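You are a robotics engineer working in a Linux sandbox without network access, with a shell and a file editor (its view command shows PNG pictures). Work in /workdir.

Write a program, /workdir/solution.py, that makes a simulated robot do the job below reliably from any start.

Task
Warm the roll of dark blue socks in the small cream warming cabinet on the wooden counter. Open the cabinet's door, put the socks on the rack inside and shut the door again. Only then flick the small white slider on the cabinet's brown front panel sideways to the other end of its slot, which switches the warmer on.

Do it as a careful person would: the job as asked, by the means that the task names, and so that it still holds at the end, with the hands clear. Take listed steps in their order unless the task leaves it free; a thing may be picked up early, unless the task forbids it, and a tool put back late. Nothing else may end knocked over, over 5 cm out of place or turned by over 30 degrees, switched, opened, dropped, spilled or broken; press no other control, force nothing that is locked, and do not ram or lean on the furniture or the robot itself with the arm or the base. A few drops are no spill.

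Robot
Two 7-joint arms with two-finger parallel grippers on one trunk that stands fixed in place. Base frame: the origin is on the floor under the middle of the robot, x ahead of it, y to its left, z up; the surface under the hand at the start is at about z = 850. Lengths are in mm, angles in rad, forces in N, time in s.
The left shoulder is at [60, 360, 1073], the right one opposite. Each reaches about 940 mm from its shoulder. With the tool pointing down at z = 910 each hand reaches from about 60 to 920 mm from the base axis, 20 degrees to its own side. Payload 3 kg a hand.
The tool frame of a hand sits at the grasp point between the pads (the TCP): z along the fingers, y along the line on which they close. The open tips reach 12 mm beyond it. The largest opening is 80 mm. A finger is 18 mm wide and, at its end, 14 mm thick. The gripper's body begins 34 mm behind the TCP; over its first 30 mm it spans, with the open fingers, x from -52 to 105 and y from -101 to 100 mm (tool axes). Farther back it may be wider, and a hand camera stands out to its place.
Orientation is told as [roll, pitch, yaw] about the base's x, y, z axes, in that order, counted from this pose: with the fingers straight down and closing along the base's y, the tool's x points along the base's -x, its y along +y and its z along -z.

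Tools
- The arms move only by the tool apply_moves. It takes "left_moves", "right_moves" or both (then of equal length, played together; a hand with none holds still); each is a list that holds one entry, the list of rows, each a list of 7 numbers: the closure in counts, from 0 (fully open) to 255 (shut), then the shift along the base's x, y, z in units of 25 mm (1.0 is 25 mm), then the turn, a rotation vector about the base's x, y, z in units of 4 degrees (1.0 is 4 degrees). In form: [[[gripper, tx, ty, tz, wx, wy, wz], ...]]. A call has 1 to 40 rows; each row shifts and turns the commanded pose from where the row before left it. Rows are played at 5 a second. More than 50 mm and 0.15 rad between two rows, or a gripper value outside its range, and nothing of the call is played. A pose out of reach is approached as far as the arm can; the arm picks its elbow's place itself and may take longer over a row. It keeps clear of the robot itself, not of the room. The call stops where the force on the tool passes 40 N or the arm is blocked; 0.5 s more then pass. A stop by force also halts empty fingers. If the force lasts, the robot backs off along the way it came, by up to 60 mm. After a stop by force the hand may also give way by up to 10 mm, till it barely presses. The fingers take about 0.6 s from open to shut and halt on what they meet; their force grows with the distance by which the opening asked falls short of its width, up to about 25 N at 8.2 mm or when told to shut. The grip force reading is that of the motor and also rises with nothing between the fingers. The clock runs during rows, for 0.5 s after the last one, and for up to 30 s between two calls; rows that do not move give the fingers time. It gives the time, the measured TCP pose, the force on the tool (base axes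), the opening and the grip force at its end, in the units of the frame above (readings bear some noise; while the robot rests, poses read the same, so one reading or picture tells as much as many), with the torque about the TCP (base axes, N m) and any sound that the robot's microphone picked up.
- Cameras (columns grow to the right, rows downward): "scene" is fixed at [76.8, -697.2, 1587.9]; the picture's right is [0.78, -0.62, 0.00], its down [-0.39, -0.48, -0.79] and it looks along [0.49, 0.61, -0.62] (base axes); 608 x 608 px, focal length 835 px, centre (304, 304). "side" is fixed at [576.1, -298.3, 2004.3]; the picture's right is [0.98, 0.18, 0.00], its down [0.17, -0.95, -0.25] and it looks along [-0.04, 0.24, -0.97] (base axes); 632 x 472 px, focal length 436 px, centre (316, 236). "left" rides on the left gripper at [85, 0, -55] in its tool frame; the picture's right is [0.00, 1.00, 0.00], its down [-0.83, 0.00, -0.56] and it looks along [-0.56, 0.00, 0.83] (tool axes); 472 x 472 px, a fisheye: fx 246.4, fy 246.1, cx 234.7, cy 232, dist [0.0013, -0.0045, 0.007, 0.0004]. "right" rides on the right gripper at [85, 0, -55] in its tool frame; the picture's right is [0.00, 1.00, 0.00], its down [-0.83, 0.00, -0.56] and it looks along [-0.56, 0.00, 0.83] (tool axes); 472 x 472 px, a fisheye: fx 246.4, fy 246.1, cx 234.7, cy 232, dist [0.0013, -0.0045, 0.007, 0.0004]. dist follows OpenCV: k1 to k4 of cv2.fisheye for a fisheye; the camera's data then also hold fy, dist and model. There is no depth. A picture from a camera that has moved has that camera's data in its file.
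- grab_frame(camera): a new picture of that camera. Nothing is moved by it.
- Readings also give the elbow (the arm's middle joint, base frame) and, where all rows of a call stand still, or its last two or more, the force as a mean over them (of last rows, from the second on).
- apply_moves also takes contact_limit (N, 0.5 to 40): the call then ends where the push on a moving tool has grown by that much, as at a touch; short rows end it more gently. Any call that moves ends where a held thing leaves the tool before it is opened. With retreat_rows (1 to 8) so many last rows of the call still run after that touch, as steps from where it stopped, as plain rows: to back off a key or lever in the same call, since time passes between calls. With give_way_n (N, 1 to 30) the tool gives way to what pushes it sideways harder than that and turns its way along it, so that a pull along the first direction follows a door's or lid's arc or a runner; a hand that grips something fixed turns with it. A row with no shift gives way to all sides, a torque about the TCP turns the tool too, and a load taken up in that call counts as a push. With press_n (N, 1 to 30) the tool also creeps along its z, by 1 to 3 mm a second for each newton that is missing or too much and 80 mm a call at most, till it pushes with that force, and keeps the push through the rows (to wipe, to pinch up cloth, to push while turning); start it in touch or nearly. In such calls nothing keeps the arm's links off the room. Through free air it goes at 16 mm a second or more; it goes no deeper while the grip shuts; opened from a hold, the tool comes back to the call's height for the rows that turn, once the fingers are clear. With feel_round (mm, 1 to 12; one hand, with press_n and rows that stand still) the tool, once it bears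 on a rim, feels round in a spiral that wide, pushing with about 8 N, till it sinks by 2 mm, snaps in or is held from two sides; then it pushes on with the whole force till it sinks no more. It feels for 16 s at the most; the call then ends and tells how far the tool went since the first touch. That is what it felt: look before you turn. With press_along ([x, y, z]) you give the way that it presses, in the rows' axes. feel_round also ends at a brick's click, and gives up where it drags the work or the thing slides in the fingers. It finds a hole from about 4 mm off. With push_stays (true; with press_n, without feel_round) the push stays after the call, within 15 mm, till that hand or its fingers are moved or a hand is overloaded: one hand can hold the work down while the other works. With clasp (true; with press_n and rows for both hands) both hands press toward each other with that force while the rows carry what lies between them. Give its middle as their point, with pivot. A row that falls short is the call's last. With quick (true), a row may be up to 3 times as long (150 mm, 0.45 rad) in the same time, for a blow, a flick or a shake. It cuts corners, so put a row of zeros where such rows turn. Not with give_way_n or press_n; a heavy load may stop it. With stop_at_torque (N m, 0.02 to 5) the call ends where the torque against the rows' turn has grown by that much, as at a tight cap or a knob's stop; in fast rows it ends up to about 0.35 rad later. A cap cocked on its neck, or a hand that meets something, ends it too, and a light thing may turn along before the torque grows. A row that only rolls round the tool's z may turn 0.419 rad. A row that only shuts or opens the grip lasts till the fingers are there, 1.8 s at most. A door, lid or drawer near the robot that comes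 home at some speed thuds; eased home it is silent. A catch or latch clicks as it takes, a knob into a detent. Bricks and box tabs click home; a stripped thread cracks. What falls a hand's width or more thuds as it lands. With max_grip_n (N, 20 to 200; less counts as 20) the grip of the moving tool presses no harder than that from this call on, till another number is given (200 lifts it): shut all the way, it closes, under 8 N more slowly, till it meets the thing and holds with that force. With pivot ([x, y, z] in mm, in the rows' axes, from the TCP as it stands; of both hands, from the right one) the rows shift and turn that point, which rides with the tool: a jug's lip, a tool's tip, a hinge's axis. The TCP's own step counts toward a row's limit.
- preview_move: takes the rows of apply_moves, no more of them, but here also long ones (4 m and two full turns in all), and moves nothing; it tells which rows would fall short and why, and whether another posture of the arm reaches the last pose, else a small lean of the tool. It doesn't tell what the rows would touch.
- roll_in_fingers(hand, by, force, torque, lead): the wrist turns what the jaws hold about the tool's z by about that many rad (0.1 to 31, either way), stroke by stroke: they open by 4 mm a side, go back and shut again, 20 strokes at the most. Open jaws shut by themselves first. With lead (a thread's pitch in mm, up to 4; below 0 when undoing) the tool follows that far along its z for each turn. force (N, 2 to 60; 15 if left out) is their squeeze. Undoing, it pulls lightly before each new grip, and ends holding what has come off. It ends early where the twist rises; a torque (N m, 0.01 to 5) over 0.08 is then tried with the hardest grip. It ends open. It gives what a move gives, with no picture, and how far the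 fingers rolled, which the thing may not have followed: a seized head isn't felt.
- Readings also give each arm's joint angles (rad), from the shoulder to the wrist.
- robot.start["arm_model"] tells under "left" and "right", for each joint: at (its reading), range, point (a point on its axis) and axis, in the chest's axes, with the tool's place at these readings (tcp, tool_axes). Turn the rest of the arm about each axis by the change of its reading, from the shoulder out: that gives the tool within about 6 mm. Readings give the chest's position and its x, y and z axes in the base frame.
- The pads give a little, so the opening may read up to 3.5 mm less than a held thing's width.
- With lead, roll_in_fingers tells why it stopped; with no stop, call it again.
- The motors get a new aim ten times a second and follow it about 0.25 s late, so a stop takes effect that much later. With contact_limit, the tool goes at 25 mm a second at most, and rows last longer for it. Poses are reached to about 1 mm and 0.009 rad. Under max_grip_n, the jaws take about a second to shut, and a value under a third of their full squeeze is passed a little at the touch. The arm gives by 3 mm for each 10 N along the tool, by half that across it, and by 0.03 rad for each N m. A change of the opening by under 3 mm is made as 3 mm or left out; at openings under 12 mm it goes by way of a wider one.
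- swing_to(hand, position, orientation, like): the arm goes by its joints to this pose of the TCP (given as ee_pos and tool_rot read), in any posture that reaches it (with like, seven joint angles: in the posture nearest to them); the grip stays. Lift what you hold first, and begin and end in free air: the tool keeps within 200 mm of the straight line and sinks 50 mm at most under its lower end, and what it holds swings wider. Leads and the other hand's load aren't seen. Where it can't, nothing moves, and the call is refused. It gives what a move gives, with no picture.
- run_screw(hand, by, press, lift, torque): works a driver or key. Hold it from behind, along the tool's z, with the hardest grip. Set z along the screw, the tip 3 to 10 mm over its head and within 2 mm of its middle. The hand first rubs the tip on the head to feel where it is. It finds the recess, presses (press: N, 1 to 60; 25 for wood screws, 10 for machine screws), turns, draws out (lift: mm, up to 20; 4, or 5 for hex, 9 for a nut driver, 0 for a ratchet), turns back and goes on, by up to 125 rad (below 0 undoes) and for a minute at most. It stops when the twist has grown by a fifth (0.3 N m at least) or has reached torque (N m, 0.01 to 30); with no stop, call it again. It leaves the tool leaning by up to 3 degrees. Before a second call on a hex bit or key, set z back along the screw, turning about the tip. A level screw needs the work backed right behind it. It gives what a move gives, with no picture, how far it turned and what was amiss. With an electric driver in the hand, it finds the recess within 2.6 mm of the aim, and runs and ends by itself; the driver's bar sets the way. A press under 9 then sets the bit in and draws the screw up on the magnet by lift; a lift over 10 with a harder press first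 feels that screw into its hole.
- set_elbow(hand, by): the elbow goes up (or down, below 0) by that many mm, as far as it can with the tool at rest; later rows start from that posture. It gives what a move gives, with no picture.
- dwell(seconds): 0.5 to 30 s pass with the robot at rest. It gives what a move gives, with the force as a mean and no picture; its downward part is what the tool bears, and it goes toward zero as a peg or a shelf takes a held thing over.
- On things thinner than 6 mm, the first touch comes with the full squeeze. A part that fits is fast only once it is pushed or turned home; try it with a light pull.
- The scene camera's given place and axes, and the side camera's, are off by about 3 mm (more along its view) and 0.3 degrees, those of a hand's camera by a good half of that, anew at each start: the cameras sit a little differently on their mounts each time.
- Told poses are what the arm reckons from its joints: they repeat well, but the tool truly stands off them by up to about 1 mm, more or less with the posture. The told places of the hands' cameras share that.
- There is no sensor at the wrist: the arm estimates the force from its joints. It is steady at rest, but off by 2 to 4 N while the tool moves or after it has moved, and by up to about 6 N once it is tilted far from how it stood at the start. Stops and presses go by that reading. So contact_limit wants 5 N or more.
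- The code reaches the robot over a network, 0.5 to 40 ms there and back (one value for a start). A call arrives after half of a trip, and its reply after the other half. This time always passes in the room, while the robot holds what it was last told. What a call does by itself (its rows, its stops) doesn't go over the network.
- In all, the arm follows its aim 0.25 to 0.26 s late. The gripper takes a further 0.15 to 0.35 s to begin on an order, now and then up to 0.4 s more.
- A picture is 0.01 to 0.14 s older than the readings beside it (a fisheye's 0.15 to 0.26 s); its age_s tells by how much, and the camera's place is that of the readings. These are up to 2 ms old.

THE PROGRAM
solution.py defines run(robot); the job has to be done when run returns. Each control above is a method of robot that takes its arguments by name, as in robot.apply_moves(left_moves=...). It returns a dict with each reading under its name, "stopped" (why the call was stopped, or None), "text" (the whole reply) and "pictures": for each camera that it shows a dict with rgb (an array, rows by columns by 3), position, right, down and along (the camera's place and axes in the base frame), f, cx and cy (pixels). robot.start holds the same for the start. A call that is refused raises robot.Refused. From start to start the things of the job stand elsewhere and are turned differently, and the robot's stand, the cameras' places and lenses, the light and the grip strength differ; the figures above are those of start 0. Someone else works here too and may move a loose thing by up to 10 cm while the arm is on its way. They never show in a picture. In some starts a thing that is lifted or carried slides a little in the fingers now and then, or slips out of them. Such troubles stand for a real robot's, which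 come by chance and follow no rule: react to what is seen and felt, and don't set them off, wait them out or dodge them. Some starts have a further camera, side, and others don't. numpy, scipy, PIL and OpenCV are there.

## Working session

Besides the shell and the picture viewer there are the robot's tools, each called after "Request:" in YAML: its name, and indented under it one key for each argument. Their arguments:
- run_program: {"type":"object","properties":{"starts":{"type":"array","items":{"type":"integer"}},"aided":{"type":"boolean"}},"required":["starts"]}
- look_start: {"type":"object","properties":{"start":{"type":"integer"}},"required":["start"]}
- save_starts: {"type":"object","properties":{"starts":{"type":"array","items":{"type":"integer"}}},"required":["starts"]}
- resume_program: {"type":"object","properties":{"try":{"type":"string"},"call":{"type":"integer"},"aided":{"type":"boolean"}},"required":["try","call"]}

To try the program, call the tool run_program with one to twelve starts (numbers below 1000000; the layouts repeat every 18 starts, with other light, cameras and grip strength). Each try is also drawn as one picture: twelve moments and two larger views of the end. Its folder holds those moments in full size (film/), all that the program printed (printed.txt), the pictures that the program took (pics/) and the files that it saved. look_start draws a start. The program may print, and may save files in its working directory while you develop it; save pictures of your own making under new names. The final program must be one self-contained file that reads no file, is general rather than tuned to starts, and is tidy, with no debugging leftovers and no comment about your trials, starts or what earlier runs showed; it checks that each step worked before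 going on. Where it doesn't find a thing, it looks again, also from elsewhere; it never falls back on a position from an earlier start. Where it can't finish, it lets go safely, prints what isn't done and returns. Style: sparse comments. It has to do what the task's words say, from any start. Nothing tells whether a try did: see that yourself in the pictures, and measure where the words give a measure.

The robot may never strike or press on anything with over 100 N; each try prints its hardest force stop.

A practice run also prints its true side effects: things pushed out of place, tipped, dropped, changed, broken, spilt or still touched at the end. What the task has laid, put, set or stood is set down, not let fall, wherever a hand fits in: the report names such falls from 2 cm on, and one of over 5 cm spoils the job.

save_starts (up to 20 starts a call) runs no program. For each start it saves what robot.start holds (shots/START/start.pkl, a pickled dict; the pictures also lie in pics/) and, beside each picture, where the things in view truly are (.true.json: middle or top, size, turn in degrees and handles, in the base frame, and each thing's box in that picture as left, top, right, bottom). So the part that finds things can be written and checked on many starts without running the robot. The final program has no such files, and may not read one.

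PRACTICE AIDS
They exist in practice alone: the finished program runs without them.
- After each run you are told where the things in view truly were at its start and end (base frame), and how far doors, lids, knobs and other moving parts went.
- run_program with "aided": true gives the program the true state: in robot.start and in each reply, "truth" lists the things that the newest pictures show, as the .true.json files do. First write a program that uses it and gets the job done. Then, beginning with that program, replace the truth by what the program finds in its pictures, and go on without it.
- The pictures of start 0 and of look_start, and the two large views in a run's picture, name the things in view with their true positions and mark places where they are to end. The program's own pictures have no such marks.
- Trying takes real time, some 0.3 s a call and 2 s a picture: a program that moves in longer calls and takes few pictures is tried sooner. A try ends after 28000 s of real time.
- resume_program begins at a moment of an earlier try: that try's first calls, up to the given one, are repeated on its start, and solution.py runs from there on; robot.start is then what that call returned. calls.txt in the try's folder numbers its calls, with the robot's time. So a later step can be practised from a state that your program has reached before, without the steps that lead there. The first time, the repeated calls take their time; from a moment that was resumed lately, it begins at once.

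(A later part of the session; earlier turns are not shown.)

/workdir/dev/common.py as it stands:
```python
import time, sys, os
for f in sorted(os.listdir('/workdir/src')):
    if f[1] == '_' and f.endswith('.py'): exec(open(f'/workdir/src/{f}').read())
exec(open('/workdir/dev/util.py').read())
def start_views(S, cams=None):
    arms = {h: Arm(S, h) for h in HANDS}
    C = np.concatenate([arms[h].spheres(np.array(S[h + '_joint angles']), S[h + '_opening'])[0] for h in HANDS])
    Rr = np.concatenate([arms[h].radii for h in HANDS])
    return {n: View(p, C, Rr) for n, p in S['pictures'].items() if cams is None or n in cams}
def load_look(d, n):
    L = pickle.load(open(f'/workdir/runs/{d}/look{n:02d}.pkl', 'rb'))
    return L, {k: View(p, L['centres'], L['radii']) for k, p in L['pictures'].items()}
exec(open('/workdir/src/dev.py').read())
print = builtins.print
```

Request:
run_program:
  starts: [26,27,29,30,31,34,39,40]
  aided: true

```text
start 26: the program ran to its end; ended at 338 s after 191 calls; force stops 0; side effects: none; picture: runs/014_start26/film.png
truly, at the start (base frame, mm): towel warmer door middle [690.0, 434.0, 971.0], turned to 0.0 degrees (shut 0.0, open 105.0); rolled socks middle [627.0, 54.0, 880.0], turned 34.0 degrees; towel warmer switch middle [675.0, 247.0, 960.0], slid to 0.0 (shut 0.0, open 14.0); green hot towel middle [613.0, -163.0, 853.0], its own corners [[541.0, -74.0, 853.0], [525.0, -230.0, 853.0], [681.0, -249.0, 853.0], [697.0, -92.0, 853.0]], 100% lying open
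truly, at the end (base frame, mm): towel warmer door middle [528.0, 581.0, 971.0], turned to 90.3 degrees (shut 0.0, open 105.0); rolled socks middle [663.0, 464.0, 884.0], turned 73.0 degrees; towel warmer rack top [815.0, 435.0, 878.0], turned -90.0 degrees; towel warmer switch middle [675.0, 247.0, 960.0], slid to 0.0 (shut 0.0, open 14.0); spray bottle trigger middle [600.0, -613.0, 1075.0], turned to -0.0 degrees (shut 0.0, open 20.0); spray bottle middle [600.0, -650.0, 985.0], turned -90.0 degrees
truly, parts that move: towel warmer door turns from 0 (shut) to 105 (open) degrees: 0 at the start, 0 to 90.4 on the way, 90.3 at the end; towel warmer switch slides from 0 (shut) to 14 (open) mm: 0 at the start, 0 to 0 on the way, 0 at the end; spray bottle trigger turns from 0 (shut) to 20 (open) degrees: -0 at the start, -0 to -0 on the way, -0 at the end; refill pump slides from 0 (shut) to 30 (open) mm: -0 at the start, -0 to -0 on the way, -0 at the end
Stopped: the socks could not be put on the rack. Not done: put the socks on the rack, shut the door, switch the warmer on.

start 27: the program ran to its end; ended at 243 s after 148 calls; force stops 0; side effects: none; picture: runs/014_start27/film.png
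truly, at the start (base frame, mm): towel warmer door middle [740.0, 84.0, 971.0], turned to 0.0 degrees (shut 0.0, open 105.0); rolled socks middle [792.0, -312.0, 880.0], turned -26.0 degrees; towel warmer switch middle [724.0, -103.0, 960.0], slid to 0.0 (shut 0.0, open 14.0); towel warmer middle [866.0, 45.0, 965.0], turned -90.0 degrees
truly, at the end (base frame, mm): towel warmer door middle [740.0, 84.0, 971.0], turned to 0.0 degrees (shut 0.0, open 105.0); towel warmer switch middle [724.0, -117.0, 960.0], slid to 14.0 (shut 0.0, open 14.0); green hot towel middle [663.0, -513.0, 853.0], its own corners [[591.0, -424.0, 853.0], [575.0, -581.0, 853.0], [731.0, -599.0, 853.0], [747.0, -443.0, 853.0]], 100% lying open
truly, parts that move: towel warmer door turns from 0 (shut) to 105 (open) degrees: 0 at the start, 0 to 90.1 on the way, 0 at the end; towel warmer switch slides from 0 (shut) to 14 (open) mm: 0 at the start, 0 to 14 on the way, 14 at the end; first linen door turns from 0 (shut) to 105 (open) degrees: 0 at the start, 0 to 0 on the way, 0 at the end
Done: the socks are on the rack, the door is shut and the warmer is on.

start 29: the program ran to its end; ended at 216 s after 132 calls; force stops 0; side effects: none; picture: runs/014_start29/film.png
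truly, at the start (base frame, mm): towel warmer door middle [840.0, 284.0, 971.0], turned to 0.0 degrees (shut 0.0, open 105.0); rolled socks middle [707.0, -96.0, 880.0], turned -65.0 degrees; towel warmer switch middle [825.0, 97.0, 960.0], slid to 0.0 (shut 0.0, open 14.0)
truly, at the end (base frame, mm): towel warmer door middle [840.0, 284.0, 971.0], turned to 0.0 degrees (shut 0.0, open 105.0); towel warmer switch middle [825.0, 83.0, 960.0], slid to 14.0 (shut 0.0, open 14.0); spray bottle trigger middle [750.0, -764.0, 1075.0], turned to -0.0 degrees (shut 0.0, open 20.0)
truly, parts that move: towel warmer door turns from 0 (shut) to 105 (open) degrees: 0 at the start, 0 to 90.5 on the way, 0 at the end; towel warmer switch slides from 0 (shut) to 14 (open) mm: 0 at the start, 0 to 14 on the way, 14 at the end; spray bottle trigger turns from 0 (shut) to 20 (open) degrees: -0 at the start, -0 to -0 on the way, -0 at the end; second linen door turns from 0 (shut) to 105 (open) degrees: 0 at the start, 0 to 0 on the way, 0 at the end
Done: the socks are on the rack, the door is shut and the warmer is on.

start 30: the program ran to its end; ended at 421 s after 182 calls; force stops 0; side effects: none; picture: runs/014_start30/film.png
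truly, at the start (base frame, mm): towel warmer door middle [740.0, 184.0, 971.0], turned to 0.0 degrees (shut 0.0, open 105.0); rolled socks middle [600.0, -190.0, 880.0], turned -91.0 degrees; towel warmer switch middle [724.0, -3.0, 960.0], slid to 0.0 (shut 0.0, open 14.0); green hot towel middle [663.0, -413.0, 853.0], its own corners [[591.0, -324.0, 853.0], [575.0, -481.0, 853.0], [731.0, -499.0, 853.0], [747.0, -343.0, 853.0]], 100% lying open; towel warmer middle [866.0, 145.0, 965.0], turned -90.0 degrees; rechargeable battery middle [840.0, -420.0, 874.0], turned 180.0 degrees; battery charger middle [922.0, -320.0, 874.0], turned -90.0 degrees
truly, at the end (base frame, mm): towel warmer door middle [580.0, 331.0, 971.0], turned to 90.7 degrees (shut 0.0, open 105.0); rolled socks middle [712.0, 78.0, 883.0], turned -70.0 degrees; towel warmer rack top [867.0, 184.0, 878.0], turned -90.0 degrees; towel warmer switch middle [727.0, -4.0, 960.0], slid to 0.0 (shut 0.0, open 14.0); green hot towel middle [663.0, -413.0, 853.0], its own corners [[591.0, -324.0, 853.0], [575.0, -481.0, 853.0], [731.0, -499.0, 853.0], [747.0, -343.0, 853.0]], 100% lying open; rinsing cup middle [670.0, -660.0, 894.0], turned 180.0 degrees
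truly, parts that move: towel warmer door turns from 0 (shut) to 105 (open) degrees: 0 at the start, 0 to 90.7 on the way, 90.7 at the end; towel warmer switch slides from 0 (shut) to 14 (open) mm: 0 at the start, 0 to 0 on the way, 0 at the end; second linen door turns from 0 (shut) to 105 (open) degrees: 0 at the start, 0 to 0 on the way, 0 at the end
Stopped: the socks could not be put on the rack. Not done: put the socks on the rack, shut the door, switch the warmer on.

start 31: the program ran to its end; ended at 281 s after 120 calls; force stops 0; side effects: none; picture: runs/014_start31/film.png
truly, at the start (base frame, mm): towel warmer door middle [393.0, 795.0, 971.0], turned to 0.0 degrees (shut 0.0, open 105.0); rolled socks middle [658.0, 450.0, 880.0], turned -54.0 degrees; towel warmer switch middle [514.0, 652.0, 960.0], slid to 0.0 (shut 0.0, open 14.0)
truly, at the end (base frame, mm): towel warmer door middle [214.0, 758.0, 971.0], turned to 72.5 degrees (shut 0.0, open 105.0); rolled socks middle [568.0, 589.0, 882.0], turned 2.0 degrees; towel warmer rack top [481.0, 884.0, 878.0], turned -45.0 degrees; towel warmer switch middle [514.0, 652.0, 960.0], slid to 0.0 (shut 0.0, open 14.0)
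truly, parts that move: towel warmer door turns from 0 (shut) to 105 (open) degrees: 0 at the start, 0 to 72.5 on the way, 72.5 at the end; towel warmer switch slides from 0 (shut) to 14 (open) mm: 0 at the start, 0 to 0 on the way, 0 at the end; second linen door turns from 0 (shut) to 105 (open) degrees: 0 at the start, 0 to 0 on the way, 0 at the end
Stopped: the socks could not be put on the rack. Not done: put the socks on the rack, shut the door, switch the warmer on.

start 34: the program ran to its end; ended at 218 s after 133 calls; force stops 0; side effects: none; picture: runs/014_start34/film.png
truly, at the start (base frame, mm): towel warmer door middle [740.0, 84.0, 971.0], turned to 0.0 degrees (shut 0.0, open 105.0); rolled socks middle [710.0, -316.0, 880.0], turned 10.0 degrees; towel warmer switch middle [725.0, -103.0, 960.0], slid to 0.0 (shut 0.0, open 14.0); towel warmer middle [866.0, 45.0, 965.0], turned -90.0 degrees
truly, at the end (base frame, mm): towel warmer door middle [740.0, 84.0, 971.0], turned to 0.0 degrees (shut 0.0, open 105.0); towel warmer switch middle [725.0, -117.0, 960.0], slid to 14.0 (shut 0.0, open 14.0); green hot towel middle [663.0, -513.0, 853.0], its own corners [[591.0, -424.0, 853.0], [575.0, -580.0, 853.0], [731.0, -599.0, 853.0], [747.0, -442.0, 853.0]], 100% lying open
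truly, parts that move: towel warmer door turns from 0 (shut) to 105 (open) degrees: 0 at the start, 0 to 90.1 on the way, 0 at the end; towel warmer switch slides from 0 (shut) to 14 (open) mm: 0 at the start, 0 to 14 on the way, 14 at the end
Done: the socks are on the rack, the door is shut and the warmer is on.

start 39: the program ran to its end; ended at 250 s after 163 calls; force stops 0; side effects: none; picture: runs/014_start39/film.png
truly, at the start (base frame, mm): towel warmer door middle [740.0, 84.0, 971.0], turned to 0.0 degrees (shut 0.0, open 105.0); rolled socks middle [789.0, -261.0, 880.0], turned -140.0 degrees; towel warmer switch middle [725.0, -103.0, 960.0], slid to 0.0 (shut 0.0, open 14.0); towel warmer middle [866.0, 45.0, 965.0], turned -90.0 degrees; green hot towel middle [663.0, -513.0, 853.0], its own corners [[591.0, -424.0, 853.0], [575.0, -580.0, 853.0], [731.0, -599.0, 853.0], [747.0, -442.0, 853.0]], 100% lying open; wool wash refill pouch middle [969.0, 219.0, 1460.0], turned -90.0 degrees
truly, at the end (base frame, mm): towel warmer door middle [740.0, 84.0, 971.0], turned to 0.0 degrees (shut 0.0, open 105.0); towel warmer switch middle [724.0, -117.0, 960.0], slid to 14.0 (shut 0.0, open 14.0); green hot towel middle [663.0, -513.0, 853.0], its own corners [[591.0, -424.0, 853.0], [575.0, -580.0, 853.0], [731.0, -599.0, 853.0], [747.0, -442.0, 853.0]], 100% lying open
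truly, parts that move: towel warmer door turns from 0 (shut) to 105 (open) degrees: 0 at the start, 0 to 90.5 on the way, 0 at the end; towel warmer switch slides from 0 (shut) to 14 (open) mm: 0 at the start, 0 to 14 on the way, 14 at the end; spray bottle trigger turns from 0 (shut) to 20 (open) degrees: -0 at the start, -0 to -0 on the way, -0 at the end
Done: the socks are on the rack, the door is shut and the warmer is on.

start 40: the program ran to its end; ended at 251 s after 143 calls; force stops 0; side effects: none; picture: runs/014_start40/film.png
truly, at the start (base frame, mm): towel warmer door middle [676.0, -54.0, 971.0], turned to 0.0 degrees (shut 0.0, open 105.0); rolled socks middle [852.0, -390.0, 880.0], turned -171.0 degrees; towel warmer switch middle [797.0, -197.0, 960.0], slid to 0.0 (shut 0.0, open 14.0); towel warmer middle [793.0, 8.0, 965.0], turned -45.0 degrees
truly, at the end (base frame, mm): towel warmer door middle [676.0, -54.0, 971.0], turned to 0.0 degrees (shut 0.0, open 105.0); towel warmer switch middle [807.0, -207.0, 960.0], slid to 14.0 (shut 0.0, open 14.0); towel warmer middle [793.0, 8.0, 965.0], turned -45.0 degrees
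truly, parts that move: towel warmer door turns from 0 (shut) to 105 (open) degrees: 0 at the start, 0 to 90.5 on the way, 0 at the end; towel warmer switch slides from 0 (shut) to 14 (open) mm: 0 at the start, 0 to 14 on the way, 14 at the end; first linen door turns from 0 (shut) to 105 (open) degrees: 0 at the start, 0 to 0 on the way, 0 at the end; second linen door turns from 0 (shut) to 105 (open) degrees: 0 at the start, 0 to 0 on the way, 0 at the end
Done: the socks are on the rack, the door is shut and the warmer is on.
```

```bash
cd /workdir; python3 dev/log.py 014 | grep -v "heard: click\|^KNOB\|^Done\|^DOOR 0\|, 1.0$" | uniq -c | cut -c5-200 | awk 'length>0' | head -150
```

```text
  1 ===== 014_start26
  1 FIT fit1 [681.9 591.6] 0.05 door 0.0 286 0.95 err [0.2 3.6] 0.05 door 0.0
  1 PLAN socks ('left', (0, 24, -190, -140, 100), 0.73
  1 INJECTED SLIP 2.99
  1 BACK OUT False 16
  1 PLAN socks ('left', (0, 24, -190, -140, 100), 0.5
  1 SOCKS (([ -19., -162.,  908.]), 24, 0) 0.95 err [-2.2  5.  16. ] -5
  1 PLAN socks ('left', (0, 24, -160, -140, 100), 0.5
  1 SOCKS (([ -16., -166.,  908.]), 35, 0) 0.95 err [-1.4  0.  16. ] 6
  1 PLAN socks ('left', (0, 24, -160, -140, 100), 0.5
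  1 SOCKS (([ -19., -162.,  908.]), 24, 0) 0.95 err [-1.9  4.8 16. ] -5
  1 PLAN socks ('left', (0, 12, -220, -155, 100), 0.5
  1 SOCKS (([ -16., -166.,  908.]), 35, 0) 0.95 err [-1.5 -0.2 16. ] 6
  1 PLAN socks ('left', (0, 24, -160, -140, 100), 0.5
  1 SOCKS (([ -19., -162.,  908.]), 24, 0) 0.95 err [-2.   4.9 16. ] -5
  1 PLAN socks ('left', (0, 24, -160, -140, 100), 0.5
  1 SOCKS (([ -16., -166.,  908.]), 35, 0) 0.95 err [-1.4 -0.  16. ] 6
  1 PLAN socks ('left', (0, 24, -190, -140, 100), 0.5
  1 SOCKS (([ -16., -166.,  908.]), 34, 0) 0.95 err [-1.6 -0.2 16. ] 6
  1 PLAN socks ('left', (0, 24, -160, -140, 100), 0.4
  1 PLAN socks ('left', (0, 24, -160, -140, 100), 0.73
  1 SOCKS (([ -20., -170.,  908.]), 27, 0) 0.99 err [-6.5 -1.5 16. ] -1
  1 SOCKS (([ -22., -172.,  908.]), 29, 0) 0.98 err [-8.7 -2.1 15.9] 0
  1  l play3 t 234.6 [652.4, 412.7, 918.3] F [-8.5, -3, 19.7] op 28.3 23.6 door 90.4 sw 0 socks [679, 427, 895] 39 46
  1  l play2 t 235.5 [652.5, 415.5, 920.4] F [-1.9, 0.5, 7] op 0 24.5 door 90.3 sw 0 socks [678, 430, 894] 49 45 ['stopped in row 2 (left hand): the held thing left the tool;  is now the measured 
  1 BACK OUT False 4
  1 PLAN socks None
  1 PLAN socks ('left', (0, 24, -190, -140, 100), 0.73
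  1 PLAN socks None
  1 PLAN socks ('left', (0, -12, -220, -155, 100), 0.73
  1 PLAN socks None
  1 PLAN socks ('left', (0, 24, -160, -140, 100), 0.73
  1 PLAN socks None
  1 PLAN socks ('left', (0, 24, -160, -140, 100), 0.73
  2 PLAN socks None
  1 PLAN socks ('left', (0, 24, -160, -140, 100), 0.73
  1 PLAN socks None
  1 PLAN socks ('left', (0, -12, -220, -155, 100), 0.73
  1 PLAN socks None
  1 PLAN socks ('left', (0, 24, -190, -140, 100), 0.73
  1 PLAN socks None
  1 PLAN socks ('left', (0, 24, -160, -140, 100), 0.73
  2 PLAN socks None
  1 PLAN socks ('left', (0, 24, -190, -140, 100), 0.73
  1 PLAN socks None
  1 PLAN socks ('left', (0, -12, -160, -155, 100), 0.73
  1 PLAN socks None
  1 PLAN socks ('left', (0, 24, -190, -140, 100), 0.73
  1 PLAN socks None
  1 PLAN socks ('left', (0, 24, -190, -140, 100), 0.73
  2 PLAN socks None
  1 PLAN socks ('left', (0, 24, -160, -140, 100), 0.73
  1 PLAN socks None
  1 PLAN socks ('left', (0, -12, -220, -155, 100), 0.73
  1 PLAN socks None
  1 PLAN socks ('left', (0, 24, -190, -140, 100), 0.73
  1 PLAN socks None
  1 PLAN socks ('left', (0, 24, -190, -140, 100), 0.73
  2 PLAN socks None
  1 PLAN socks ('left', (0, 24, -160, -140, 100), 0.73
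  1 PLAN socks None
  1 PLAN socks ('left', (0, -12, -160, -155, 100), 0.73
  1 PLAN socks None
  1 PLAN socks ('left', (0, 24, -190, -140, 100), 0.73
  1 PLAN socks None
  1 PLAN socks ('left', (0, 24, -190, -140, 100), 0.73
  1 PLAN socks None
  1 Stopped: the socks could not be put on the rack. Not done: put the socks on the rack, shut the door, switch the warmer on.
  1 ===== 014_start27
  1 PLAN socks ('right', (0, -12, -190, -155, 100), 0.73
  1  r play5 t 70.2 [767.2, -306.2, 923] F [-2.2, -0.4, -3] op 23.5 0 door 90.1 sw 0 socks [793, -317, 880] -26 0 ['stopped in row 5 (right hand): the held thing left the tool;  is now the measure
  1 BACK OUT False 4
  1 PLAN socks ('right', (0, 12, -160, -140, 100), 0.73
  1 INJECTED SLIP 1.59
  1 BACK OUT False 15
  1 PLAN socks ('right', (0, 0, -220, -155, 120), 0.73
  1 PLAN handle ('left', (40, -20, 60, True), 0.97
  1 ===== 014_start29
  1 PLAN socks ('left', (0, -12, -220, -155, 100), 0.72
  1 INJECTED SLIP 2.01
  1 BACK OUT False 15
  1 PLAN socks ('left', (0, -12, -220, -155, 100), 0.73
  1 SOCKS (([  95., -165.,  908.]), -4, 0) 1.0 err [-8.4 -1.3  0. ] 2
  1 ===== 014_start30
  1 PLAN socks ('left', (1, -12, -220, -155, 100), 0.73
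  1 INJECTED SLIP 3.34
  1 BACK OUT False 16
  1 SOCKS (([ -16., -193.,  908.]), -13, 0) 0.99 err [-3.8  1.3 14. ] 3
  1 PLAN socks ('left', (1, -12, -220, -155, 100), 0.73
  1 SOCKS (([ -15., -194.,  908.]), -9, 0) 0.96 err [-3.3  0.4 14. ] 7
  1 SOCKS (([ -16., -196.,  908.]), -9, 0) 0.93 err [-3.  -0.9 14. ] 7
  1  l play3 t 129.6 [688.1, 147.4, 912.1] F [-0.7, -0.7, -0.9] op 0 22.4 door 90.5 sw 0 socks [729, 135, 898] -10 58 ['stopped in row 3 (left hand): the held thing left the tool;  is now the meas
  1 BACK OUT False 4
  1 SOCKS (([  -4., -198.,  908.]), 164, 0) 0.95 err [-0.8  6.   9. ] -9
  1 PLAN socks ('left', (1, -12, -190, -155, 100), 0.73
  1 SOCKS (([  -3., -197.,  908.]), 162, 0) 0.91 err [-0.4  6.9  9. ] -11
  1 SOCKS (([  -2., -197.,  908.]), 160, 0) 0.91 err [0.4 6.8 9. ] -13
  1  l play3 t 155.1 [702.9, 150.9, 913.6] F [0, 1.4, 0.5] op 0 23.9 door 90.5 sw 0 socks [735, 130, 895] -22 58 ['stopped in row 3 (left hand): the held thing left the tool;  is now the measured 
  1 BACK OUT False 4
  1 PLAN socks ('left', (1, -12, -220, -155, 120), 0.35
  1 PLAN socks ('left', (0, -12, -220, -155, 100), 0.66
  1 SOCKS (([ -10., -231.,  908.]), 150, 0) 0.97 err [-5.9  1.9  9. ] 1
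  1 SOCKS (([  -9., -231.,  908.]), 149, 0) 0.97 err [-5.8  2.1  9.1] 0
  1 BACK OUT False 4
  1 PLAN socks None
  1 PLAN socks ('left', (0, 12, -220, -155, 100), 0.73
  1 PLAN socks ('left', (1, 0, 20, 12), 0.19
  1 PLAN socks ('left', (0, -12, -190, -155, 100), 0.73
  1 PLAN socks ('left', (1, 0, 20, 12), 0.19
  1 PLAN socks ('left', (0, 24, -160, -140, 100), 0.73
  1 PLAN socks ('left', (1, 1, 20, 12), 0.19
  1 PLAN socks ('right', (0, 12, -190, -155, 100), 0.07
  2 FOLLOW 0.19
  1  l play5 t 244.1 [704.5, 87.9, 885.8] F [-0.9, 0.8, -0.5] op 79.6 0.2 door 90.7 sw 0 socks [712, 78, 883] -69 50 ["stopped in row 5 (left hand): the force on the tool changed by as much as was
  1 PLAN socks None
  1 PLAN socks ('left', (0, 12, -160, -140, 100), 0.73
  1 PLAN socks None
  1 PLAN socks ('left', (0, -12, -220, -155, 100), 0.73
  1 PLAN socks None
  1 PLAN socks ('left', (0, 12, -160, -155, 100), 0.73
  1 PLAN socks None
  1 PLAN socks ('right', (0, 12, -160, -155, 100), 0.1
  1 PLAN socks None
  1 PLAN socks ('left', (0, 12, -190, -140, 100), 0.73
  1 PLAN socks None
  1 PLAN socks ('left', (0, 24, -160, -140, 100), 0.61
  1 PLAN socks None
  1 PLAN socks ('left', (0, 12, -160, -155, 100), 0.73
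  3 PLAN socks None
  1 PLAN socks ('left', (0, 12, -160, -155, 100), 0.73
  1 PLAN socks None
  1 PLAN socks ('left', (0, -12, -220, -155, 100), 0.73
  1 PLAN socks None
  1 PLAN socks ('left', (0, 12, -160, -155, 100), 0.73
  3 PLAN socks None
  1 PLAN socks ('left', (0, 12, -160, -155, 100), 0.73
  1 PLAN socks None
  1 PLAN socks ('left', (0, -12, -220, -155, 100), 0.73
  1 PLAN socks None
  1 PLAN socks ('left', (0, 12, -160, -155, 100), 0.73
  3 PLAN socks None
  1 PLAN socks ('left', (0, 12, -220, -155, 100), 0.73
  1 PLAN socks None
  1 PLAN socks ('left', (0, -12, -220, -155, 100), 0.73
  1 PLAN socks None
  1 PLAN socks ('left', (0, 12, -220, -155, 100), 0.73
  1 PLAN socks None
  1 PLAN socks ('right', (0, 12, -160, -155, 100), 0.11
  2 PLAN socks None
  1 PLAN socks ('left', (0, 12, -220, -155, 100), 0.73
```

```bash
cd /workdir; for s in 31 34 39 40; do python3 dev/log.py 014_start$s | grep -v "heard: click\|^KNOB\|^Done\|^DOOR 0\|, 1.0$" | uniq -c | cut -c5-200 | head -22; done; grep -n "^LOOK\|INJECT" runs/014_start26/log.txt | head -14 | tr '\n' ';'; echo; grep -A6 INJECT runs/014_start26/log.txt runs/014_start30/log.txt runs/014_start31/log.txt runs/014_start40/log.txt | grep -o "start[0-9]*\|socks \[.*" | paste - - | head -20; cat dev/t22.py
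```

```text
  1 ===== 014_start31
  1 PLAN handle ('left', (-20, -20, 85, True), 0.4
  1 PLAN handle ('left', (-20, -20, 85, True), 0.38
  1 PLAN handle ('left', (-20, -20, 85, False), 0.43
  1 PLAN socks ('left', (0, 24, -220, -140, 100), 0.21
  1 PLAN socks ('left', (0, 0, -220, -155, 100), 0.38
  1 PLAN socks None
  1 PLAN socks ('left', (0, 24, -220, -140, 100), 0.23
  1 PLAN socks ('left', (0, 24, -220, -140, 100), 0.24
  1  l play23 t 94.3 [504.7, 531.8, 897.9] F [-0.5, 1.9, 0] op 0 20.5 door 72.5 sw 0 socks [568, 560, 881] 0 76 ['stopped in row 23 (left hand): the held thing left the tool;  is now the measured 
  1 BACK OUT False 13
  1 PLAN socks None
  1 PLAN socks ('left', (0, 0, -190, -140, 100), 0.36
  2 PLAN socks None
  1 PLAN socks ('left', (0, 24, -220, -140, 100), 0.23
  3 PLAN socks None
  1 PLAN socks ('left', (0, 0, -220, -155, 100), 0.39
  2 PLAN socks None
  1 PLAN socks ('left', (0, 24, -220, -140, 100), 0.24
  1 PLAN socks None
  1 PLAN socks ('left', (0, 24, -220, -140, 100), 0.06
  1 PLAN socks None
  1 ===== 014_start34
  1 PLAN socks ('right', (0, 0, -220, -155, 100), 0.73
  1 INJECTED SLIP 5.09
  1 BACK OUT False 18
  1 PLAN socks ('right', (0, 0, -160, -140, 100), 0.73
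  1 PLAN handle ('left', (40, -10, 60, True), 0.98
  1 ===== 014_start39
  1 PLAN socks ('right', (0, -12, -190, -155, 100), 0.73
  1 FOLLOW -1.0
  1 PLAN socks ('right', (0, -12, -220, -155, 100), 0.58
  1 FOLLOW -1.0
  1 PLAN socks ('right', (0, -12, -160, -155, 100), 0.47
  1 FOLLOW -1.0
  1 PLAN socks ('right', (0, -12, -190, -155, 100), 0.37
  1 PLAN socks ('left', (0, 12, -220, -155, 100), 0.73
  1 INJECTED SLIP 2.36
  1 BACK OUT False 15
  1 PLAN socks ('right', (0, -12, -190, -155, 100), 0.73
  1 PLAN handle ('left', (40, -10, 60, True), 0.95
  1 ===== 014_start40
  1 PLAN socks ('right', (0, 12, -220, -140, 100), 0.73
  1 ROUTE right 42 None
  1 ROUTE right 28 6
  1 INJECTED SLIP 4.41
  1 BACK OUT False 17
  1 PLAN socks ('right', (0, 0, -220, -155, 120), 0.73
  1 ROUTE right 42 None
  1 ROUTE right 28 5
  1  r swing 0.36 123 t 180.3 [658.5, -318.1, 1378.4] F [-0.6, 0.3, 0.5] op 34.3 0.1 door 90.3 sw 0 socks [760, 32, 908] -136 0
  1 ROUTE right 18 4
19:LOOK 1 () 15.1;33:LOOK 2 () 45.6;58:LOOK 3 ('left',) 66.6;62:LOOK 4 ('left',) 71.4;66:LOOK 5 ('left',) 76.2;70:LOOK 6 ('left',) 80.9;72:LOOK 7 ('left',) 88.4;74:INJECTED SLIP 2.99;80:LOOK 8 () 103.7;87:LOOK 9 ('left',) 110.5;91:LOOK 10 ('left',) 115.2;94:LOOK 11 () 117.7;101:LOOK 12 ('left',) 125.0;105:LOOK 13 ('left',) 128.9;
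start26	start26
socks [665.0, 431.0, 892.0] 29.0 34 	start26
start26	socks [665.0, 430.0, 892.0] 29.0 33 
start26	socks [665.0, 430.0, 892.0] 29.0 33 
start26	socks [665.0, 430.0, 892.0] 29.0 33 
start26	start30
start30	socks [720.0, 146.0, 894.0] -16.0 32 
start30	start30
socks [720.0, 146.0, 894.0] -16.0 32 	start30
socks [720.0, 146.0, 894.0] -16.0 32 	start30
socks [720.0, 146.0, 894.0] -16.0 32 	start30
start40	start40
socks [706.0, -44.0, 908.0] -124.0 1 	start40
start40	socks [705.0, -44.0, 908.0] -124.0 0 
start40	socks [705.0, -44.0, 908.0] -124.0 0 
start40	socks [705.0, -44.0, 908.0] -124.0 0 
start40	
exec(open('/workdir/dev/common.py').read())
ims = []
for a in sys.argv[1:]:
    d, n = a.split(':'); L, V = load_look(d, int(n)); cab = truth_frame(L['truth']); t = L['truth']['rolled socks']
    s, sh = find_socks(list(V.values()), cab)
    print(a, s and (Frame(*t['centre'][:2], rad(t['yaw'])).from_base(s.middle) - (0, -4.5, t['centre'][2])).round(1), sh)
    for k, v in V.items():
        hit = sight_socks(v, cab)
        if not hit: continue
        im = (255 * (v.rgb / 255) ** 0.6).astype(np.uint8); c = v.project(np.array(t['centre'])).round().astype(int)
        R = int(max(30, np.sqrt(hit[2].sum()) * 1.4)); Z = 380 / (2 * R)
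        M = np.array([[Z, 0, -Z * (c[0] - R)], [0, Z, -Z * (c[1] - R)]])
        im = cv2.warpAffine(im, M, (380, 380))
        for mask, col in ((hit[2], (255, 255, 0)), ((s.ray_miss(v.eye, v.rays.reshape(-1, 3)) < 0).reshape(v.free.shape), (255, 0, 0))):
            m = cv2.warpAffine(mask.astype(np.uint8), M, (380, 380), flags=cv2.INTER_NEAREST)
            cv2.drawContours(im, cv2.findContours(m, cv2.RETR_EXTERNAL, cv2.CHAIN_APPROX_NONE)[0], -1, col, 1)
        cv2.putText(im, f'{a} {k}', (5, 15), 0, 0.5, (0, 255, 0), 1); ims.append(im)
save('ov', ims, min(4, len(ims)))
```

```bash
cd /workdir; grep -v "^ SW" runs/014_start31/log.txt | cut -c1-250 | sed -n '1,75p'
```

```text
STEP find the cabinet
FIT fit3 [278.5 896. ] 44.97 door 0.0 239 0.97 err [-1.6 -1.7] -0.12 door 0.0
SOCKS (array([ -53., -584.,  880.]), 79, 0) 0.99 err [ 1.4 -2.  -0. ] -2
STEP open the door
PLAN handle ('left', (-20, -20, 85, True), 0.4, '[-0.19 -0.26 -0.76  2.91  2.59  1.03  0.06]')
PLAN handle ('left', (-20, -20, 85, True), 0.38, '[-0.36 -0.23 -0.57  2.91  2.6   1.06  0.11]')
PLAN handle ('left', (-20, -20, 85, False), 0.43, '[ 0.12 -0.38 -1.11  2.89  2.56  0.95 -3.21]')
REST right [140. 129.  74. 127.  80. 125. 123. 122. 120.]
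  l play3 t 12.1 [68.7, 779.9, 1164.9] F [-0.1, 0.0, 0.0] op 34.0 0.1  door 0.0 sw 0.0 socks [658.0, 450.0, 880.0] -54.0 0 
ROUTE left 42 3
  l swing 0.06 9 t 13.7 [216.2, 748.2, 1127.1] F [-0.6, 1.5, -1.0] op 34.0 0.1  door 0.0 sw 0.0 socks [658.0, 450.0, 880.0] -54.0 0 
  l swing 0.02 3 t 15.2 [317.4, 715.0, 1120.2] F [-0.6, 0.9, 0.4] op 34.0 0.0  door 0.0 sw 0.0 socks [658.0, 450.0, 880.0] -54.0 0 
  l swing 0.01 0 t 16.7 [371.9, 691.6, 1092.4] F [-0.9, 0.8, 1.3] op 34.0 0.1  door 0.0 sw 0.0 socks [658.0, 450.0, 880.0] -54.0 0 
  l swing 0.03 7 t 17.9 [389.6, 679.7, 1044.4] F [-2.6, 0.5, 0.9] op 34.0 0.0  door 0.0 sw 0.0 socks [658.0, 450.0, 880.0] -54.0 0 
  l swing 0.07 14 t 19.2 [388.0, 653.9, 976.7] F [-0.3, 1.2, 2.3] op 34.0 0.2  door 0.0 sw 0.0 socks [658.0, 450.0, 880.0] -54.0 0 
LOOK 1 () 20.2
FIT fit1 [279.4 897.2] 44.96 door 0.0 216 0.95 err [-0.2 -1.5] -0.13 door 0.0
FOLLOW 0.44
  l play1 t 21.8 [389.7, 655.5, 976.5] F [-1.2, 0.6, 2.5] op 34.0 0.0  door 0.0 sw 0.0 socks [658.0, 450.0, 880.0] -54.0 0 
  l play4 t 24.9 [448.0, 682.7, 970.9] F [-2.2, -0.1, 1.4] op 34.0 0.1  door 0.0 sw 0.0 socks [658.0, 450.0, 880.0] -54.0 0 
  l play3 t 26.4 [447.4, 684.3, 970.8] F [-3.8, 4.4, 1.2] op 9.9 26.8  door 0.0 sw 0.0 socks [658.0, 450.0, 880.0] -54.0 0 
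  l play7 t 28.3 [425.5, 668.8, 970.8] F [-3.2, 4.0, 0.7] op 9.9 27.2  door 5.7 sw 0.0 socks [658.0, 450.0, 880.0] -54.0 0 
  l play6 t 32.0 [354.1, 636.6, 970.6] F [-0.1, 1.4, 0.4] op 9.9 27.2  door 22.3 sw 0.0 socks [658.0, 450.0, 880.0] -54.0 0 
  l play6 t 35.7 [274.6, 625.9, 971.0] F [-0.4, 1.4, 1.6] op 9.9 26.5  door 39.2 sw 0.0 socks [658.0, 450.0, 880.0] -54.0 0 
  l play6 t 39.4 [197.3, 638.1, 970.6] F [-0.1, 1.3, -0.4] op 9.9 26.7  door 55.8 sw 0.0 socks [658.0, 450.0, 880.0] -54.0 0 
  l play6 t 43.1 [126.6, 672.2, 970.6] F [1.9, 3.6, 0.8] op 9.9 26.7  door 72.3 sw 0.0 socks [658.0, 450.0, 880.0] -54.0 0 
  l play3 t 44.4 [125.8, 671.9, 970.5] F [0.3, 2.0, 0.3] op 34.0 0.0  door 72.5 sw 0.0 socks [658.0, 450.0, 880.0] -54.0 0 
  l play3 t 45.5 [84.8, 716.0, 976.3] F [1.1, 1.1, 0.3] op 34.0 0.1  door 72.5 sw 0.0 socks [658.0, 450.0, 880.0] -54.0 0 
STEP put the socks on the rack
LOOK 2 () 46.5
SOCKS (array([ -55., -584.,  880.]), 79, 0) 0.99 err [ 1.4 -2.  -0. ] -2
PLAN socks ('left', (0, 24, -220, -140, 100), 0.21, '[ 0.2   0.78 -0.04  1.23 -0.6   1.8  -0.75]')
PLAN socks ('left', (0, 0, -220, -155, 100), 0.38, '[ 1.63  0.95 -1.69  2.89  2.35  0.23  1.93]')
PLAN socks ('left', (1, 1, 20, 0), 1.0, '[ 0.99  1.03 -1.62  2.04  1.38  1.52 -2.03]')
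PLAN socks None
PLAN socks ('left', (0, 24, -220, -140, 100), 0.23, '[ 0.   -0.27 -0.15  2.74 -1.36  0.91 -0.85]')
PLAN socks ('left', (0, 24, -220, -140, 100), 0.24, '[ 0.11  0.28 -0.01  2.03 -0.75  1.45 -0.7 ]')
REST right [-13. 129.  74. 127.  80. 125. 123. 122. 120.]
ROUTE right 42 2
  r swing 0.01 1 t 64.3 [507.9, -107.5, 1199.1] F [0.9, -1.0, 0.5] op 79.9 0.1  door 72.5 sw 0.0 socks [658.0, 450.0, 880.0] -54.0 0 
  r swing 0.00 0 t 65.6 [461.3, -278.4, 1218.9] F [-0.9, 0.4, 1.6] op 79.9 0.0  door 72.5 sw 0.0 socks [658.0, 450.0, 880.0] -54.0 0 
  l play3 t 67.3 [85.6, 715.6, 976.1] F [-0.1, 1.5, 0.6] op 79.9 0.0  door 72.5 sw 0.0 socks [658.0, 450.0, 880.0] -54.0 0 
ROUTE left 42 4
  l swing 0.10 14 t 68.8 [118.5, 766.2, 1111.5] F [-1.1, 1.3, 0.1] op 79.9 0.0  door 72.5 sw 0.0 socks [658.0, 450.0, 880.0] -54.0 0 
  l swing 0.09 6 t 70.4 [228.8, 757.2, 1234.1] F [0.2, 1.2, -0.2] op 79.9 0.1  door 72.5 sw 0.0 socks [658.0, 450.0, 880.0] -54.0 0 
  l swing 0.09 26 t 72.0 [412.9, 449.0, 1117.3] F [-0.9, 2.1, -0.9] op 79.9 0.1  door 72.5 sw 0.0 socks [658.0, 450.0, 880.0] -54.0 0 
  l swing 0.08 22 t 73.4 [530.2, 448.5, 1042.4] F [-1.0, 1.6, 0.0] op 79.9 0.0  door 72.5 sw 0.0 socks [658.0, 450.0, 880.0] -54.0 0 
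  l swing 0.08 21 t 74.8 [626.2, 485.8, 996.2] F [-1.1, 0.8, -1.1] op 79.9 0.0  door 72.5 sw 0.0 socks [658.0, 450.0, 880.0] -54.0 0 
LOOK 3 ('left',) 75.8
SOCKS (array([ -56., -585.,  880.]), 77, 0) 0.99 err [ 2.  -2.9 -0.1] -4
FOLLOW 0.99
  l play4 t 78.8 [635.4, 471.1, 950.1] F [-1.3, 1.3, 0.1] op 79.9 0.1  door 72.5 sw 0.0 socks [658.0, 450.0, 880.0] -54.0 0 
LOOK 4 ('left',) 79.8
SOCKS (array([ -53., -585.,  880.]), -94, 0) 0.99 err [ 1.4 -0.1 -0.1] 5
FOLLOW 0.99
  l play6 t 84.0 [649.5, 452.0, 882.3] F [-1.4, 2.3, 0.0] op 79.9 0.0  door 72.5 sw 0.0 socks [657.0, 449.0, 880.0] -54.0 0 
LOOK 5 ('left',) 85.0
STILL 0.96
  l play3 t 87.2 [649.5, 452.1, 882.8] F [-1.3, 2.2, 0.2] op 45.6 24.5  door 72.5 sw 0.0 socks [654.0, 446.0, 880.0] -53.0 1 
  l play2 t 88.1 [649.5, 452.1, 898.0] F [-2.5, 2.1, -1.2] op 44.5 21.5  door 72.5 sw 0.0 socks [654.0, 446.0, 895.0] -53.0 1 
LOOK 6 ('left',) 89.1
  l play23 t 94.3 [504.7, 531.8, 897.9] F [-0.5, 1.9, 0.0] op 0.0 20.5  door 72.5 sw 0.0 socks [568.0, 560.0, 881.0] 0.0 76 ['stopped in row 23 (left hand): the held thing left the tool; the commanded pose is now the measured one']
BACK OUT False 13
  l play3 t 96.0 [504.8, 531.9, 897.9] F [-0.7, 1.9, 0.2] op 79.9 0.0  door 72.5 sw 0.0 socks [568.0, 589.0, 882.0] 2.0 132 
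  l play5 t 99.9 [475.8, 525.5, 977.3] F [-0.7, 1.5, -0.9] op 79.9 0.1  door 72.5 sw 0.0 socks [568.0, 589.0, 882.0] 2.0 132 
LOOK 7 () 100.9
SOCKS (array([  -7., -423.,  880.]), -43, 0) 1.0 err [ 5.3  7.9 -1.9] 0
PLAN socks None
PLAN socks ('left', (0, 0, -190, -140, 100), 0.36, '[ 1.63  0.95 -1.69  2.89  2.35  0.23  1.93]')
PLAN socks None
PLAN socks None
PLAN socks ('left', (0, 24, -220, -140, 100), 0.23, '[ 0.   -0.27 -0.15  2.74 -1.36  0.91 -0.85]')
PLAN socks None
PLAN socks None
LOOK 8 () 114.1
```

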